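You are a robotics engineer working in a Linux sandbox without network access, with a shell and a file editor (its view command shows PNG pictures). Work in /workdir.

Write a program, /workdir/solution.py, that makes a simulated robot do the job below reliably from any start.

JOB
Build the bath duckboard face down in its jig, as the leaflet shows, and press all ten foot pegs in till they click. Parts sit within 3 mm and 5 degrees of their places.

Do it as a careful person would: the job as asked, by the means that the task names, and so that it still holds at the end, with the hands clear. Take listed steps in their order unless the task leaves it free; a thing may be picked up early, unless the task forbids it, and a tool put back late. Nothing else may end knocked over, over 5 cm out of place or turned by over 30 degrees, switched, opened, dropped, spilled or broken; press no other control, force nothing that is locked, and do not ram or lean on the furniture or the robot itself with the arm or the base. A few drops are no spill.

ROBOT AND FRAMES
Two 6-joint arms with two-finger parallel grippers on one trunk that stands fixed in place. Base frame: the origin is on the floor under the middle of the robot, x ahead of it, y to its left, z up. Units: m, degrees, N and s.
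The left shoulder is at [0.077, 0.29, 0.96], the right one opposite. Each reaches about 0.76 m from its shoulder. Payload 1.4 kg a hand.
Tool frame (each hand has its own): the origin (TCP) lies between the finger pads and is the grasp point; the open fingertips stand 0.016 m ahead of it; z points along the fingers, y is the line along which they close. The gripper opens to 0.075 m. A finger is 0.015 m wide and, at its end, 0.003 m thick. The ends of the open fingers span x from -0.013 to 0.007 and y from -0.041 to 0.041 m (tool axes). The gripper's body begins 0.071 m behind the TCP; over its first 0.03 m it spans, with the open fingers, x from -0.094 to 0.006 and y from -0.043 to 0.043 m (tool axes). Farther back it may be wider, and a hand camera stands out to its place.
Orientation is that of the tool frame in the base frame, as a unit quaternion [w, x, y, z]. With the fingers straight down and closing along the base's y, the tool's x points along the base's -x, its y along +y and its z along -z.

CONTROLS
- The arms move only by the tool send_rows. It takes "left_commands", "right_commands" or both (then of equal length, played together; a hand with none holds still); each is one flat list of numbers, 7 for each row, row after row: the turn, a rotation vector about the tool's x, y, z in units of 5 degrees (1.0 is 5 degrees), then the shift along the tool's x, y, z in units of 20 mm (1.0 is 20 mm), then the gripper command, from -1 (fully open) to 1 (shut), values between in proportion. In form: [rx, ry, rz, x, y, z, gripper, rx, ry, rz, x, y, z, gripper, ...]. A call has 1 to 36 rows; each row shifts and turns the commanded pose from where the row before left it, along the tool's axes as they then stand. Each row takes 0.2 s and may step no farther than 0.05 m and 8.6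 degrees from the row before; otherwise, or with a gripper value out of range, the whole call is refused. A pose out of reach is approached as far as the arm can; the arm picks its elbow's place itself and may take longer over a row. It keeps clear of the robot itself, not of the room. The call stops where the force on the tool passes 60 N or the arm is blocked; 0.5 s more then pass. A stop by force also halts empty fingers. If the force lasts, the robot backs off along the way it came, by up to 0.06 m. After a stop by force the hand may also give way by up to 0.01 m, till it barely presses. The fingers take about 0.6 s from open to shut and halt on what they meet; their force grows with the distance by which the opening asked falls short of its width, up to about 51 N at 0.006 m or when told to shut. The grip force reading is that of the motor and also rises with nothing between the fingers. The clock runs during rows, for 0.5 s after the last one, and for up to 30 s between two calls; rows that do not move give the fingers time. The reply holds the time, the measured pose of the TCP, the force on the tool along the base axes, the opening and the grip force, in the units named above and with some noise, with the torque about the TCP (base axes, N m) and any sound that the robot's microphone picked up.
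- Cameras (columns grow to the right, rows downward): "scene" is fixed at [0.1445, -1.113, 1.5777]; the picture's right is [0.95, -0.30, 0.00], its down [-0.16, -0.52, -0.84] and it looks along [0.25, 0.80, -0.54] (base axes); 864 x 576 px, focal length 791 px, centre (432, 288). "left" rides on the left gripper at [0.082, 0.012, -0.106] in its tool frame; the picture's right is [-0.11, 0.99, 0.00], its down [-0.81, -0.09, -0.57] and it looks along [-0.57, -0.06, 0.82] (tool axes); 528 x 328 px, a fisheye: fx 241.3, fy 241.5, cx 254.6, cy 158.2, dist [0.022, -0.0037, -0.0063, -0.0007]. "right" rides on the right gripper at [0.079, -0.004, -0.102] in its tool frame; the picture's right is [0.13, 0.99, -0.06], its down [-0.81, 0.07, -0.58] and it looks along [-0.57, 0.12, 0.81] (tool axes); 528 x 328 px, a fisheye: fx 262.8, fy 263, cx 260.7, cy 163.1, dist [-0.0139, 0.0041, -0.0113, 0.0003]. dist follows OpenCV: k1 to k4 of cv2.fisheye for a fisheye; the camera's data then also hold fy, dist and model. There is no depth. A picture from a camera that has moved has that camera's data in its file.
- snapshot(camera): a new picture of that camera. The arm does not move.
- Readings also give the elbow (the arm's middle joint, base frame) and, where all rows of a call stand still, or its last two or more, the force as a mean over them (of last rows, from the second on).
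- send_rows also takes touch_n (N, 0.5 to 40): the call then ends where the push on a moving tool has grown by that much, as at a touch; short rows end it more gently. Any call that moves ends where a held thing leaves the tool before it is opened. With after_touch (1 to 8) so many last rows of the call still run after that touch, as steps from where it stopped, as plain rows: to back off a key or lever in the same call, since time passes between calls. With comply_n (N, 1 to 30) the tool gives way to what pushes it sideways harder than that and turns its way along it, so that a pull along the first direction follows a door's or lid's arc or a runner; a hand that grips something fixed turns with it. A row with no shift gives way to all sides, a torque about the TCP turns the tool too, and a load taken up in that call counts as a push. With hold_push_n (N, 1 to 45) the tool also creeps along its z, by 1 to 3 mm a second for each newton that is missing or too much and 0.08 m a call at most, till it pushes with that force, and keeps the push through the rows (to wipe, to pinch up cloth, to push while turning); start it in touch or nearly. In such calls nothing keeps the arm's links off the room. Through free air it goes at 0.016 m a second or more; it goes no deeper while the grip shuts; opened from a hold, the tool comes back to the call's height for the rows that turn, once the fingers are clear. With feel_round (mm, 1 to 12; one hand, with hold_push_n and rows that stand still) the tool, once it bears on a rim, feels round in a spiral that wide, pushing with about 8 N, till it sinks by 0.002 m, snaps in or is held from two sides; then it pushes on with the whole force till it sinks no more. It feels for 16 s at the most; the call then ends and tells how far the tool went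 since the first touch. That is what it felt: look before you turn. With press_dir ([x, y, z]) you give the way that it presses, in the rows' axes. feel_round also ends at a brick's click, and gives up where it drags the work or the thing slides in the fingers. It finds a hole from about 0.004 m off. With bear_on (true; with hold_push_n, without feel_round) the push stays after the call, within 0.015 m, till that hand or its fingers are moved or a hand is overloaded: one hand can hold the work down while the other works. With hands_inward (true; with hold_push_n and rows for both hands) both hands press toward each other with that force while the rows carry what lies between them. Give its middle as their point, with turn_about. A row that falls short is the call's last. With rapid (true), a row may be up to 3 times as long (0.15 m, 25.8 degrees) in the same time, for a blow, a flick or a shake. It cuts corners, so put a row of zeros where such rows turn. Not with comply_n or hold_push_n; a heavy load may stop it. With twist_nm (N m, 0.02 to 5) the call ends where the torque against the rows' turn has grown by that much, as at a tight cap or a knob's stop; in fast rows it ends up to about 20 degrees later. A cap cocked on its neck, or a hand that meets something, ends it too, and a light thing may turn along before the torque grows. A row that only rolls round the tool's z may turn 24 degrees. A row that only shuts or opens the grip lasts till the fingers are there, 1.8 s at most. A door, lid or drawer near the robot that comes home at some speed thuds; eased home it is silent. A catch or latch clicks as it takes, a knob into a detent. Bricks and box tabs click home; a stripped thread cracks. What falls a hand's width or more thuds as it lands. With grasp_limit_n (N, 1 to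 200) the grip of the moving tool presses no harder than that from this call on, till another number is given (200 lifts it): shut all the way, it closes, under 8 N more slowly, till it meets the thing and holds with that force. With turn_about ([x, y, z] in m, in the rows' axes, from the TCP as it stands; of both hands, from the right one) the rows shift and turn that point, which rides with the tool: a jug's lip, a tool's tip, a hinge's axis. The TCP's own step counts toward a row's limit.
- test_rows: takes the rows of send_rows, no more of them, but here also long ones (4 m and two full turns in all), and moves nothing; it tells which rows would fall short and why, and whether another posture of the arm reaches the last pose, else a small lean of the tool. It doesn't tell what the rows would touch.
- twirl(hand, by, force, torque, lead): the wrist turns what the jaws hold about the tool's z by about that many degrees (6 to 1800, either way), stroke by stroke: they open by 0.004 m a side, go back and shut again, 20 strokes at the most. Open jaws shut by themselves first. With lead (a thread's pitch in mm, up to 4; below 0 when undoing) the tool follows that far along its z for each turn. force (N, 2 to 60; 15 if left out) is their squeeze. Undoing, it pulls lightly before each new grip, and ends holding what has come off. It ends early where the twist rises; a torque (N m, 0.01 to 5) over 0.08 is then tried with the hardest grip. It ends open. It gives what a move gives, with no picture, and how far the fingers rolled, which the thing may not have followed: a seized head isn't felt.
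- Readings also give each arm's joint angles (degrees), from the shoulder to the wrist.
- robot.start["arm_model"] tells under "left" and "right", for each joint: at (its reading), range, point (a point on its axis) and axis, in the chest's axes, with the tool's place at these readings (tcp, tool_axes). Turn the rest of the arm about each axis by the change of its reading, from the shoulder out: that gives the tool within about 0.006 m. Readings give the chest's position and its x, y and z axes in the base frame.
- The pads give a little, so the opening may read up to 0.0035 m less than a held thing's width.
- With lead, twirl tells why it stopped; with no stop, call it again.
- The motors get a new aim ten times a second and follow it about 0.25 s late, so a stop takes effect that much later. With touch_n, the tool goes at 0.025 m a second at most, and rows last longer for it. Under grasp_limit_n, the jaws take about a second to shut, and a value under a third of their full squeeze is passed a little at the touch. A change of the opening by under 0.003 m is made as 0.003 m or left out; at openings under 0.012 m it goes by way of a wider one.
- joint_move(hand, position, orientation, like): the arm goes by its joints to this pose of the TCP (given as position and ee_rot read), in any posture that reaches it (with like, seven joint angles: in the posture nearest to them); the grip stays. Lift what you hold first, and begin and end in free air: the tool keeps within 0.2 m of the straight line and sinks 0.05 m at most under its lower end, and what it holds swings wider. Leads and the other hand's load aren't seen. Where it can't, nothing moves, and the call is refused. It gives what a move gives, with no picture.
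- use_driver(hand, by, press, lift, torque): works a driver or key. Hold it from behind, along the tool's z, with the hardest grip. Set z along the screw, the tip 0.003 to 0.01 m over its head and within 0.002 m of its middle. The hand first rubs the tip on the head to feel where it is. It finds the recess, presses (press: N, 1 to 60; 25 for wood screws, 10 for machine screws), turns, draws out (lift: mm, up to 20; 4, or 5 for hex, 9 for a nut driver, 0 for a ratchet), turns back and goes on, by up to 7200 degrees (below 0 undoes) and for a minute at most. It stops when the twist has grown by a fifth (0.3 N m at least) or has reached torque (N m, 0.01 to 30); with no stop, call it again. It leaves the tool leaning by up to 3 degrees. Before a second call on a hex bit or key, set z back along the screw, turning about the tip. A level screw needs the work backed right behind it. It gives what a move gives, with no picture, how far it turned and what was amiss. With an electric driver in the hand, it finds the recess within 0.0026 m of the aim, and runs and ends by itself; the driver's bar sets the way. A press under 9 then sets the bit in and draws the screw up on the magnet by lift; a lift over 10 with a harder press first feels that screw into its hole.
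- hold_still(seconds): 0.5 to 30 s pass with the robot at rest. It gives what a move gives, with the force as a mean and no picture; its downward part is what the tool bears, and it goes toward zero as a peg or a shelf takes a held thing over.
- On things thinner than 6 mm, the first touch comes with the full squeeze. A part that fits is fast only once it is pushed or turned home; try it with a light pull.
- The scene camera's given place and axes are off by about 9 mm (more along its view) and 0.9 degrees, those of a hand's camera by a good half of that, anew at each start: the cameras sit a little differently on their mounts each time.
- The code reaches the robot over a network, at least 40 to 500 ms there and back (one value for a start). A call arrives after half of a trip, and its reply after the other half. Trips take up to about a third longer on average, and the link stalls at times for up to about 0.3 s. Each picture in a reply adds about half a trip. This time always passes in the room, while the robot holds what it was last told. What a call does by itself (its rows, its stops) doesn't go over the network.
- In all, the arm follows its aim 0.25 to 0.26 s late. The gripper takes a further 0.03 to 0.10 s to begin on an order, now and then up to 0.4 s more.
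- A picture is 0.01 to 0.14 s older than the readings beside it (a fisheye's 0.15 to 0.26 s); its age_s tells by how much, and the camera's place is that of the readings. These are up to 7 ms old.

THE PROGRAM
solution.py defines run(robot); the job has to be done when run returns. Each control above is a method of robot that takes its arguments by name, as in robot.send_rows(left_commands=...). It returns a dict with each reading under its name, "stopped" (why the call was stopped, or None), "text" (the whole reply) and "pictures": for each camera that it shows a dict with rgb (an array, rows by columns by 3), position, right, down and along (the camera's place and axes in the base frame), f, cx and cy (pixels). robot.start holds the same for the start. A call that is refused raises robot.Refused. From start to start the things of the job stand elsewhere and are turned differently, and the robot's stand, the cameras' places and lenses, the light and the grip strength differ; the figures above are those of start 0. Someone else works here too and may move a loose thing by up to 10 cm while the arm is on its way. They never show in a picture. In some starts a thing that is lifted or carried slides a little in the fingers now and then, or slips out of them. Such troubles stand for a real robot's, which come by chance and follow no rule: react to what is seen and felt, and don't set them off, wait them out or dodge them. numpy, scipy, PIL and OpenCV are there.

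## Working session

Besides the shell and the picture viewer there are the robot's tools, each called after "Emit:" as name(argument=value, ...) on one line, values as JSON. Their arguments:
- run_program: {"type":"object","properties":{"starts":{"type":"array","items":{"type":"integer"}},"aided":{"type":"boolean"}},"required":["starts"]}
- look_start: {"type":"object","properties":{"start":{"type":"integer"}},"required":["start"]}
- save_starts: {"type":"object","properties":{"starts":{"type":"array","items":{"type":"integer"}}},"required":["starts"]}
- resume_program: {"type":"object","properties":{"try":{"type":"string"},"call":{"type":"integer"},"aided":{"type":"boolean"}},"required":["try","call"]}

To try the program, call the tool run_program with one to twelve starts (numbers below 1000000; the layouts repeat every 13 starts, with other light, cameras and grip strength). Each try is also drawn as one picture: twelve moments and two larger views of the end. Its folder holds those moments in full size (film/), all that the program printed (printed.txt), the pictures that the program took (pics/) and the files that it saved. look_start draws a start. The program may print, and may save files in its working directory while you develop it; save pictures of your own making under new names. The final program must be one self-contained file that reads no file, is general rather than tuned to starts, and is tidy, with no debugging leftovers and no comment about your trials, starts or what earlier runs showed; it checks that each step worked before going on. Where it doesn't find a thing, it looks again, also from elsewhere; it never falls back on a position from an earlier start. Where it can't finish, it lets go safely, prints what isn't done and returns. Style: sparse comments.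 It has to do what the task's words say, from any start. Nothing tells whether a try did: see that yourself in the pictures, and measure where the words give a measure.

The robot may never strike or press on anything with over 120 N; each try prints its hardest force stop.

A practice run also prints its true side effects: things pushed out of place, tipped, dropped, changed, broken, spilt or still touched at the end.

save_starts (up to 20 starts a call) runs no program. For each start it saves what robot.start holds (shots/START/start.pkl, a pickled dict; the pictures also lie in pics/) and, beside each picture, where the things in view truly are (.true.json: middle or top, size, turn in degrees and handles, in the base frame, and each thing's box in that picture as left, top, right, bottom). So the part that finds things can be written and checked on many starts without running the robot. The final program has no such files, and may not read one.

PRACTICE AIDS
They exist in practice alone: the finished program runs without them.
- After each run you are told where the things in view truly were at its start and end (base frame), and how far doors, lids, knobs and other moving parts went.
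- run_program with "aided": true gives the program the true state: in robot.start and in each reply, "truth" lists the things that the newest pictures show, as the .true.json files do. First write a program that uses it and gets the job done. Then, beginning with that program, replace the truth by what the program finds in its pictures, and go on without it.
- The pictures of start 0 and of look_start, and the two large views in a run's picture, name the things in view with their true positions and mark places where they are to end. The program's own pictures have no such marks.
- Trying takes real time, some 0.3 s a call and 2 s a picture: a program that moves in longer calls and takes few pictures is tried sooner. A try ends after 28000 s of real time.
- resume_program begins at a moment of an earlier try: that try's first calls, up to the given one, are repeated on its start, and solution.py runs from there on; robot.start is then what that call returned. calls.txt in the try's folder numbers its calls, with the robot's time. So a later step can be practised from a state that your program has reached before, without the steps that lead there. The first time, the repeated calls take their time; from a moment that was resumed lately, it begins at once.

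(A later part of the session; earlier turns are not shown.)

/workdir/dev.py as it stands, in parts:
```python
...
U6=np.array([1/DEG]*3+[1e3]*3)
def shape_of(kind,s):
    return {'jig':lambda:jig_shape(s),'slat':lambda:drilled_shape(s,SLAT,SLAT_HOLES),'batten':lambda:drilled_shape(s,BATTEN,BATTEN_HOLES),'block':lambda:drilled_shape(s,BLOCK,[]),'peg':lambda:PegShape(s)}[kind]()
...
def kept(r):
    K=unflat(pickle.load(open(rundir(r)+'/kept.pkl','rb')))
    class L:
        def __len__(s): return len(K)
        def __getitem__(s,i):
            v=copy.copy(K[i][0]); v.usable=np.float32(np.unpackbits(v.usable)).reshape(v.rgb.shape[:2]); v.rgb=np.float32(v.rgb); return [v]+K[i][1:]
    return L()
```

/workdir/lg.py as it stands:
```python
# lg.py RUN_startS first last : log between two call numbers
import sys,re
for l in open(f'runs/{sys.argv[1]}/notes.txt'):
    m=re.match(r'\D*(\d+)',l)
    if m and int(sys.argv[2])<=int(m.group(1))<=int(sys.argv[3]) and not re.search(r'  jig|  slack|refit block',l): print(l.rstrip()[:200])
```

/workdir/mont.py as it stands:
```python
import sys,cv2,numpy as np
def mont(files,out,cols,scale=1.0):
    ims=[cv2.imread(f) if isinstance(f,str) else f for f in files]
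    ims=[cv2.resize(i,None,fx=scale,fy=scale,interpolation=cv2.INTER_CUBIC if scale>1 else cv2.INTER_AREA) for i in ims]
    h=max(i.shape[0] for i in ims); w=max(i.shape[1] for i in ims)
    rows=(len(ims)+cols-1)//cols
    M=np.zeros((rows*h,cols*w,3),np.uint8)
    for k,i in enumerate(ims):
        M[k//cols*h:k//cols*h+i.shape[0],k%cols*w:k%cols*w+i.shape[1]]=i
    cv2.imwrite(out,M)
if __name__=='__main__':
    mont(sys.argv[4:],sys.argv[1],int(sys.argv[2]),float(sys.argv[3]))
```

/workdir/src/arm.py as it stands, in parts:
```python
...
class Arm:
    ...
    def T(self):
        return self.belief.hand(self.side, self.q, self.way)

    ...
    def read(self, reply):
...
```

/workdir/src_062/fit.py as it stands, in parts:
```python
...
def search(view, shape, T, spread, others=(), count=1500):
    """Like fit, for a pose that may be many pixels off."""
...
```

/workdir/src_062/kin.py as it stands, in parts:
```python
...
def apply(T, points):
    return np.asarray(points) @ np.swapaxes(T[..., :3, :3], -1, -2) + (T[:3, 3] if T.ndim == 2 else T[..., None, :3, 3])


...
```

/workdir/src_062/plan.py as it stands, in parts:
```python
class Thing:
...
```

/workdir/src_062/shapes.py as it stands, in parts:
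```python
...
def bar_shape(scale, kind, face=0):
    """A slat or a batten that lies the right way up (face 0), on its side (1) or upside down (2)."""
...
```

View /workdir/v/a.png

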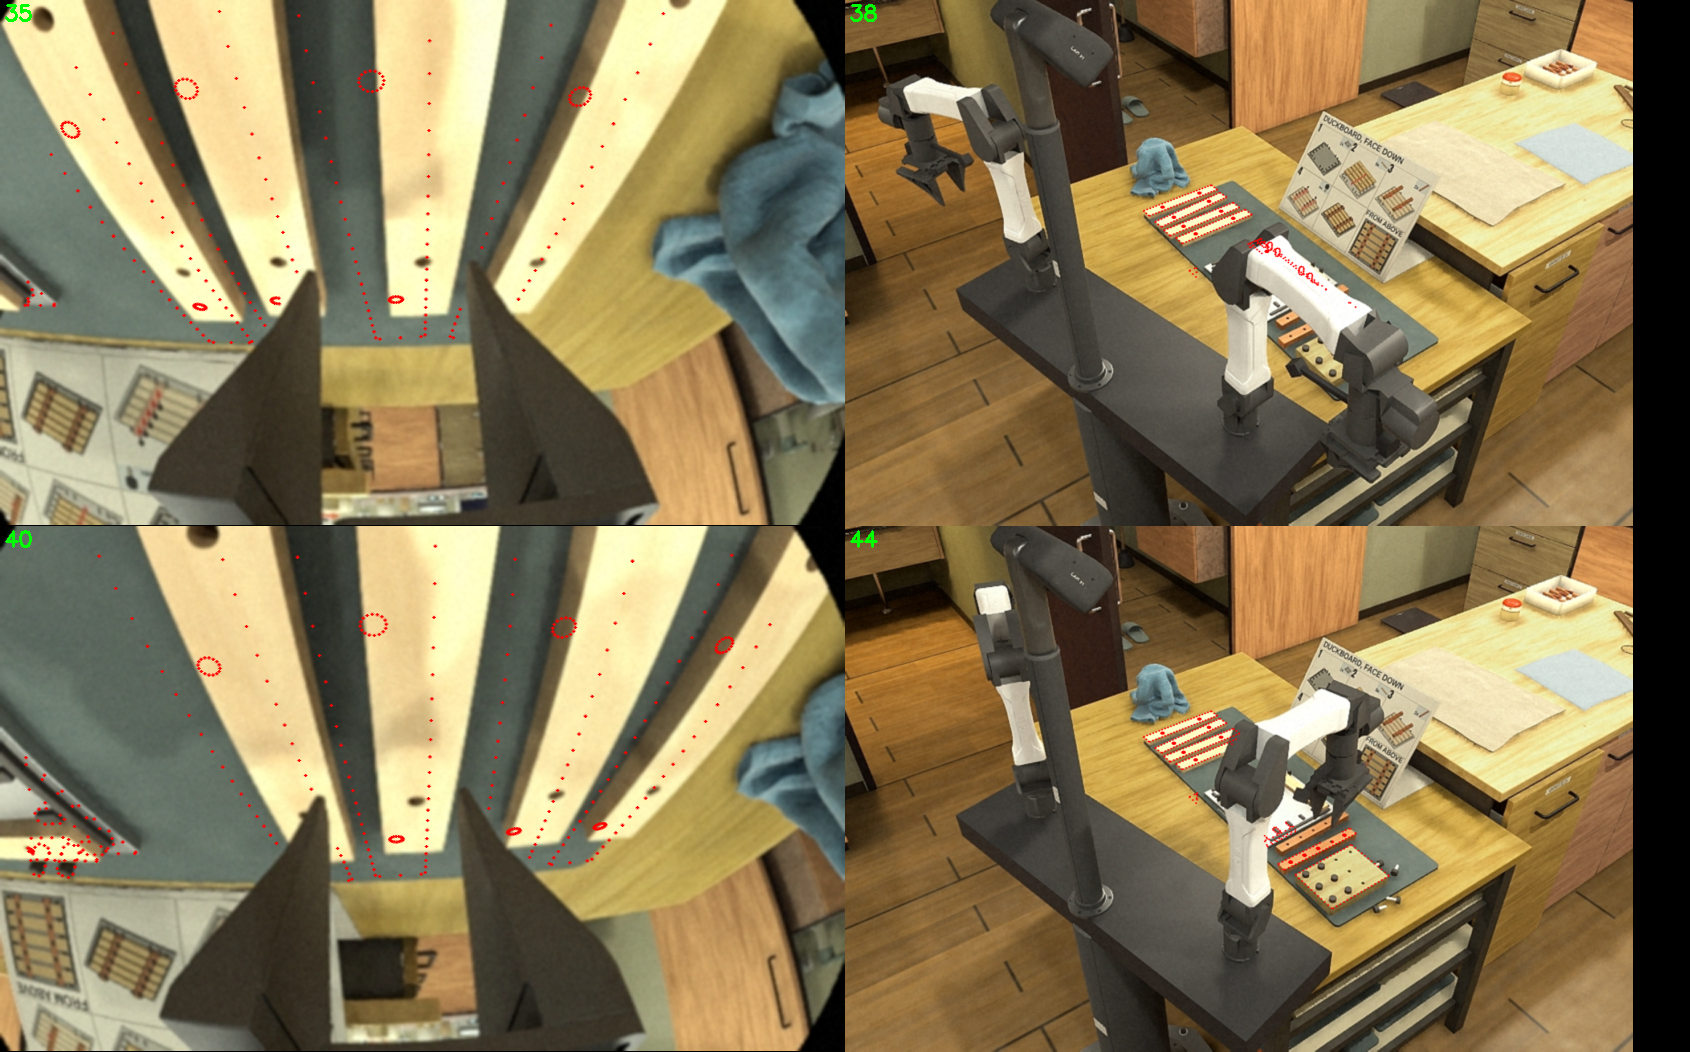

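```bash
cd /workdir && grep -E "scene|MOVED|found slat|block" runs/062_start220/notes.txt | cut -c1-130 | head -42; cat src/belief.py | sed -n 1,102p
```

```text
c0 t0 p-1 MOVED
c3 t9 p0 MOVED
c6 t22 p1 MOVED
c11 t37 p2   jig scene 0.68 38 [0.33 0.37 2.5 -36.6 31.1 6.6] 1.49
c59 t210 p19   jig scene 0.69 37 [-0.09 0.05 0.08 -1.2 0.46 1.1] 0.49
c59 t210 p20 found slat [634.2 336.6 751.9] 172.39 0 1.00
c59 t210 p20 found slat [620.6 282.2 752.2] 168.04 0 1.00
c59 t210 p20 block 1.00 58 [451.7 -295.5 761.9] -13.12
c65 t239 p21   jig scene 0.10 10 [-0.02 -0.02 -0.01 -0.51 0.39 0.71] 0.06
c65 t239 p21   slack scene 0.17 17 [0.05 -0.03 1.6 9.3 7.5 -0.13] 4.81
c65 t239 p22 found slat [617.9 234.4 751.8] 168.22 0 1.00
c65 t239 p22 found slat [647.3 390.4 752.2] 168.12 0 1.00
c65 t239 p22 found slat [599.4 163.8 751.3] 169.17 0 1.00
c65 t239 p22 MOVED
c68 t250 p22   jig scene 0.77 40 [-0.04 0.01 0.04 -0.33 0.09 0.13] 0.22
c117 t408 p35   jig scene 0.78 39 [-0.03 -0.01 0.05 -0.72 0.22 0.44] 0.36
c117 t408 p36 found slat [634.4 336.3 751.8] 172.31 0 1.00
c117 t408 p36 found slat [620.9 281.9 752.0] 167.74 0 1.00
c123 t434 p37   jig scene 0.06 4 [-0.01 -0.02 0.01 -0.19 0.22 0.32] 0.03
c123 t434 p37   slack scene 0.19 13 [0.05 -0.03 1.3 13.9 11.9 0.52] 9.87
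c123 t434 p38 found slat [618.0 234.1 751.7] 168.14 0 1.00
c123 t434 p38 found slat [647.6 390.0 752.2] 167.96 0 1.00
c123 t434 p38 MOVED
c126 t445 p38   jig scene 0.77 41 [-0.02 -0.01 0.02 0.01 -0.25 -0.26] 0.21
c135 t478 p40   jig scene 0.78 39 [-0.02 -0.01 0.03 -0.20 0.16 0.15] 0.08
c135 t478 p41 found slat [634.6 336.2 751.8] 172.35 0 1.00
c135 t478 p41 found slat [621.0 281.9 752.0] 167.74 0 1.00
c141 t505 p42   jig scene 0.06 4 [0.02 0.00 0.03 0.31 -0.20 -0.39] 0.03
c141 t505 p42   slack scene 0.15 13 [0.00 -0.03 2.3 12.3 5.5 0.64] 6.91
c141 t505 p43 found slat [618.1 234.0 751.7] 168.12 0 1.00
c141 t505 p43 found slat [647.7 390.0 752.2] 167.96 0 1.00
c141 t505 p43 MOVED
c144 t516 p43   jig scene 0.79 41 [-0.02 -0.00 0.02 0.01 -0.05 -0.10] 0.05
c172 t600 p52   jig scene 0.79 41 [-0.02 -0.01 0.03 -0.11 -0.09 -0.13] 0.15
c172 t600 p53 found slat [634.5 335.8 752.1] 172.14 0 1.00
c172 t600 p53 found slat [621.2 281.7 752.1] 167.71 0 1.00
c178 t626 p54   jig scene 0.04 3 [0.00 0.00 0.00 -0.06 0.09 0.07] 0.01
c178 t626 p54   slack scene 0.19 12 [-0.01 -0.02 2.1 9.4 8.4 0.32] 5.83
c178 t626 p55 found slat [647.8 389.4 752.5] 167.73 0 1.00
c178 t626 p55 MOVED
c181 t638 p55   jig scene 0.76 39 [-0.01 -0.00 0.02 -0.01 -0.04 -0.05] 0.03
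c206 t712 p63   jig scene 0.74 32 [-0.01 -0.00 0.04 -0.03 -0.15 -0.06] 0.13


class Belief:
    """Kalman estimate of the parts' scale, the jig's place and the errors of the arms and cameras."""

    def __init__(self, scene_pose):
        mm = 0.001
        spreads = {"scale": [0.04], "level": [0.015], "jig": [0.1] * 3,
                   "scene": [0.7 * DEG] * 3 + [6 * mm, 6 * mm, 12 * mm]}
        for side in BASES:
            spreads.update({(side, "base"): np.r_[np.array([0.25, 0.2, 0.1]) * DEG, 2.5 * mm, 2.5 * mm, 1.5 * mm],
                            (side, "joints"): np.array([0.7, 0.8, 0.5, 2, 1.6, 3]) * DEG,
                            (side, "sag"): np.array([0.01, 0.6, 0.8, 1.3, 1.5, 0.01]) * DEG,
                            (side, "play"): np.full(6, 0.1 * DEG),
                            (side, "tool"): [0.25 * DEG] * 3 + [0.5 * mm, 0.4 * mm, 1.0 * mm],
                            (side, "drift"): np.array([0.12, 0.08, 0.1, 0.2, 0.2, 0.2]) * DEG})
        ends = np.cumsum([len(s) for s in spreads.values()])
        self.index = {key: np.arange(end - len(s), end) for (key, s), end in zip(spreads.items(), ends)}
        self.spread = np.concatenate(list(spreads.values()))
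        self.x, self.P = np.zeros(ends[-1]), np.diag(self.spread ** 2)
        self.x[:2] = 0.97, 0.745
        stoop = np.zeros(ends[-1])
        for side in BASES:
            self.x[self.index[side, "sag"]] = np.array([0, 0.9, 1.0, 2.5, -5.2, 0]) * DEG
            self.x[self.index[side, "tool"][3:]] = -0.9 * mm, 0, -1.5 * mm
            stoop[self.index[side, "base"][1]] = 0.8 * DEG  # the trunk's pitch, which both arms share
        self.x -= stoop
        self.P += np.outer(stoop, stoop)
        self.scene_pose, self.mounts = scene_pose, {}

    @property
    def scale(self):
        return self.x[0]

    @property
    def level(self):
        """Height of the mat's top."""
        return self.x[1]

    def hand(self, side, q, way=0.0, x=None):
        """True tool pose at motor angles q, when the joints last moved the given way."""
        x = self.x if x is None else x
        base, joints, sag, play, tool, drift = (x[self.index[side, key]] for key in
                                                ("base", "joints", "sag", "play", "tool", "drift"))
        T = forward(side, q + joints + sag * levers(q) - play * way + drift)
        T[:3, 3] -= BASES[side]
        return pose(rot(base[:3]), base[3:] + BASES[side]) @ T @ nudge(tool)

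    def motors(self, side, T):
        """Motor angles for one true tool pose or many."""
        base, joints, sag, tool, drift = (self.x[self.index[side, key]] for key in
                                          ("base", "joints", "sag", "tool", "drift"))
        q = inverse(side, shift(BASES[side]) @ inv(pose(rot(base[:3]), base[3:] + BASES[side])) @ T @ inv(nudge(tool)))
        q = q - joints - drift
        return q - sag * levers(q - sag * levers(q))

    def camera(self, name, state, x=None):
        x = self.x if x is None else x
        if name == "scene":
            return self.scene_pose @ nudge(x[self.index["scene"]])
        return self.hand(name, *state, x) @ self.mounts[name]

    def jig(self, x=None):
        scale, level, px, py, yaw = (self.x if x is None else x)[:5]
        return pose(about(2, yaw), [px, py, level + scale * PLATE])

    def put_jig(self, T):
        k = self.index["jig"]
        self.x[k] = T[0, 3], T[1, 3], self.x[k[2]] + wrap(yaw_of(T) - self.x[k[2]], np.pi)
        self.P[k], self.P[:, k] = 0, 0
        self.loosen_jig(0.015)

    def loosen_jig(self, distance):
        k = np.r_[self.index["level"], self.index["jig"]]
        self.P[k, k] += (distance * np.array([0.3, 1, 1, 5])) ** 2

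    def moved(self, side, travel):
        k, keep = self.index[side, "drift"], np.exp(-0.1 - travel / (25 * DEG))
        self.x[k] *= keep
        self.P[k] *= keep
        self.P[:, k] *= keep
        self.P[k, k] += (1 - keep ** 2) * self.spread[k] ** 2

    def expect(self, camera, state):
        """How each unknown shifts the jig as that camera sees it, and the doubt that follows."""
        frame = inv(self.jig()) @ self.camera(camera, state)
        H = np.zeros((6, len(self.x)))
        for key, index in self.index.items():
            if key in ("scale", "level", "jig", camera) or key[0] == camera:
                for k in index:
                    x = self.x.copy()
                    x[k] += 1e-5
                    seen = inv(self.camera(camera, state, x)) @ self.jig(x)
                    seen[:3, 3] *= self.x[0] / x[0]
                    H[:, k] = six(frame @ seen) / 1e-5
        return H, H @ self.P @ H.T + covariance([0.12, 0.12, 0.05, 0.2, 0.2, 0.4])

    def update(self, H, doubt, found):
        gain = self.P @ H.T
        self.x = self.x + gain @ np.linalg.solve(doubt, found.step)
        self.P = self.P - gain @ np.linalg.solve(found.information @ doubt + np.eye(6), found.information) @ gain.T
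        self.P = (self.P + self.P.T) / 2
```

```bash
cd /workdir && python lg.py 062_start220 144 152 | cut -c1-120; python lg.py 062_start220 181 190 | cut -c1-120; cat > t99.py <<'E'
from dev import *
import re
for f in sorted(glob.glob('runs/0[56][0-9]_start*/notes.txt')):
    L=open(f).read().split('\n'); K=None
    for n,l in enumerate(L):
        if 'FAILED it is not where it was' in l:
            run=f.split('/')[1]; K=K or kept(run); i=int(l.split()[2][1:]); kind=L[n-1].split()[4]
            v,th,s,lev,arms=K[i]
            things=[Thing(k,bar_shape(s,k) if k in('slat','batten') else shape_of(k,s),T) for k,T in th]
            tcp=min((a[0][:3,3] for a in arms.values()),key=lambda p:norm(p-v.T[:3,3]))
            bar=min((t for t in things if t.kind==kind),key=lambda b:norm(apply(inv(b.T),tcp)*[.2,1,0])); others=[t for t in things if t is not bar]
            out=[]
            for sp,c in (([3,1.5,3,20,10,4],6000),):
                g=search(v,bar.shape,bar.T,sp,others,c); out+=[round(g.support,2),g.count,(g.step*U6).round(0)]
            print(run,i,kind,L[n-1].split()[5:7],*out)
E
python t99.py
```

```text
c144 t516 p44 plan slat 1 left 4.80 0 tilt 25.00 along 0.01 roll 12.00 face 0
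c148 t534 p45   refit slat 0.52 40 [-0.34 0.81 -1.9 4.2 -9.2 1.4]
c148 t534 p45   refit slat 1.00 53 [-1.0 0.61 -1.9 38.6 -10.3 0.72]
c150 t539 p46   refit slat 0.88 68 [0.32 0.13 -0.02 0.16 -0.10 0.57]
c151 t544 p46 at grasp [0.16 0.02 0.03 0.58 -0.04 0.00] open 42.75
c152 t546 p46 closed 29.60 30.75
c181 t638 p56 plan slat 2 left 3.21 0 tilt 30.00 along 0.03 roll 0.00 face 0
c184 t651 p57   refit slat 0.48 37 [-1.2 0.69 -2.0 -0.04 -14.9 1.6]
c184 t651 p57   refit slat 0.88 61 [-3.3 0.63 -2.0 36.3 -16.2 0.58]
c186 t656 p58   refit slat 0.91 74 [1.9 0.12 -0.02 1.4 0.15 0.79]
c187 t661 p58 at grasp [-0.04 -0.39 0.18 -1.6 1.8 1.4] open 46.74
c188 t663 p58 closed 29.90 30.74
051_start168 33 slat ['0.67', '37'] 0.96 80 [  0.  -0.   0. -60.  -5.  -0.]
051_start173 50 batten ['0.23', '17'] 0.23 10 [  0.  -0.   2.  17. -41.   6.]
053_start177 24 slat ['0.18', '12'] 0.63 27 [-1. -1.  1. -2. 47. -1.]
055_start187 36 slat ['0.32', '24'] 0.49 33 [ -0.  -0.  -0. -32. -15.   2.]
059_start209 80 batten ['0.31', '28'] 0.25 23 [ 1. -1.  8. -3.  4. -3.]
062_start212 29 slat ['0.28', '18'] 0.91 31 [-0. -0. -1. -1. 40. -0.]
062_start215 39 slat ['0.64', '32'] 0.67 33 [ -0.  -1.   0.   4. -38.   5.]
062_start220 35 slat ['0.53', '42'] 1.0 53 [ -0.   1.  -2.  38. -16.   2.]
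062_start220 40 slat ['0.48', '36'] 1.0 51 [ -0.   0.  -2.  39. -12.   1.]
062_start220 52 slat ['0.59', '47'] 1.0 53 [  0.   1.  -2.  39. -16.   1.]
062_start220 63 slat ['0.53', '43'] 1.0 53 [ -0.   0.  -2.  40. -12.   0.]
```

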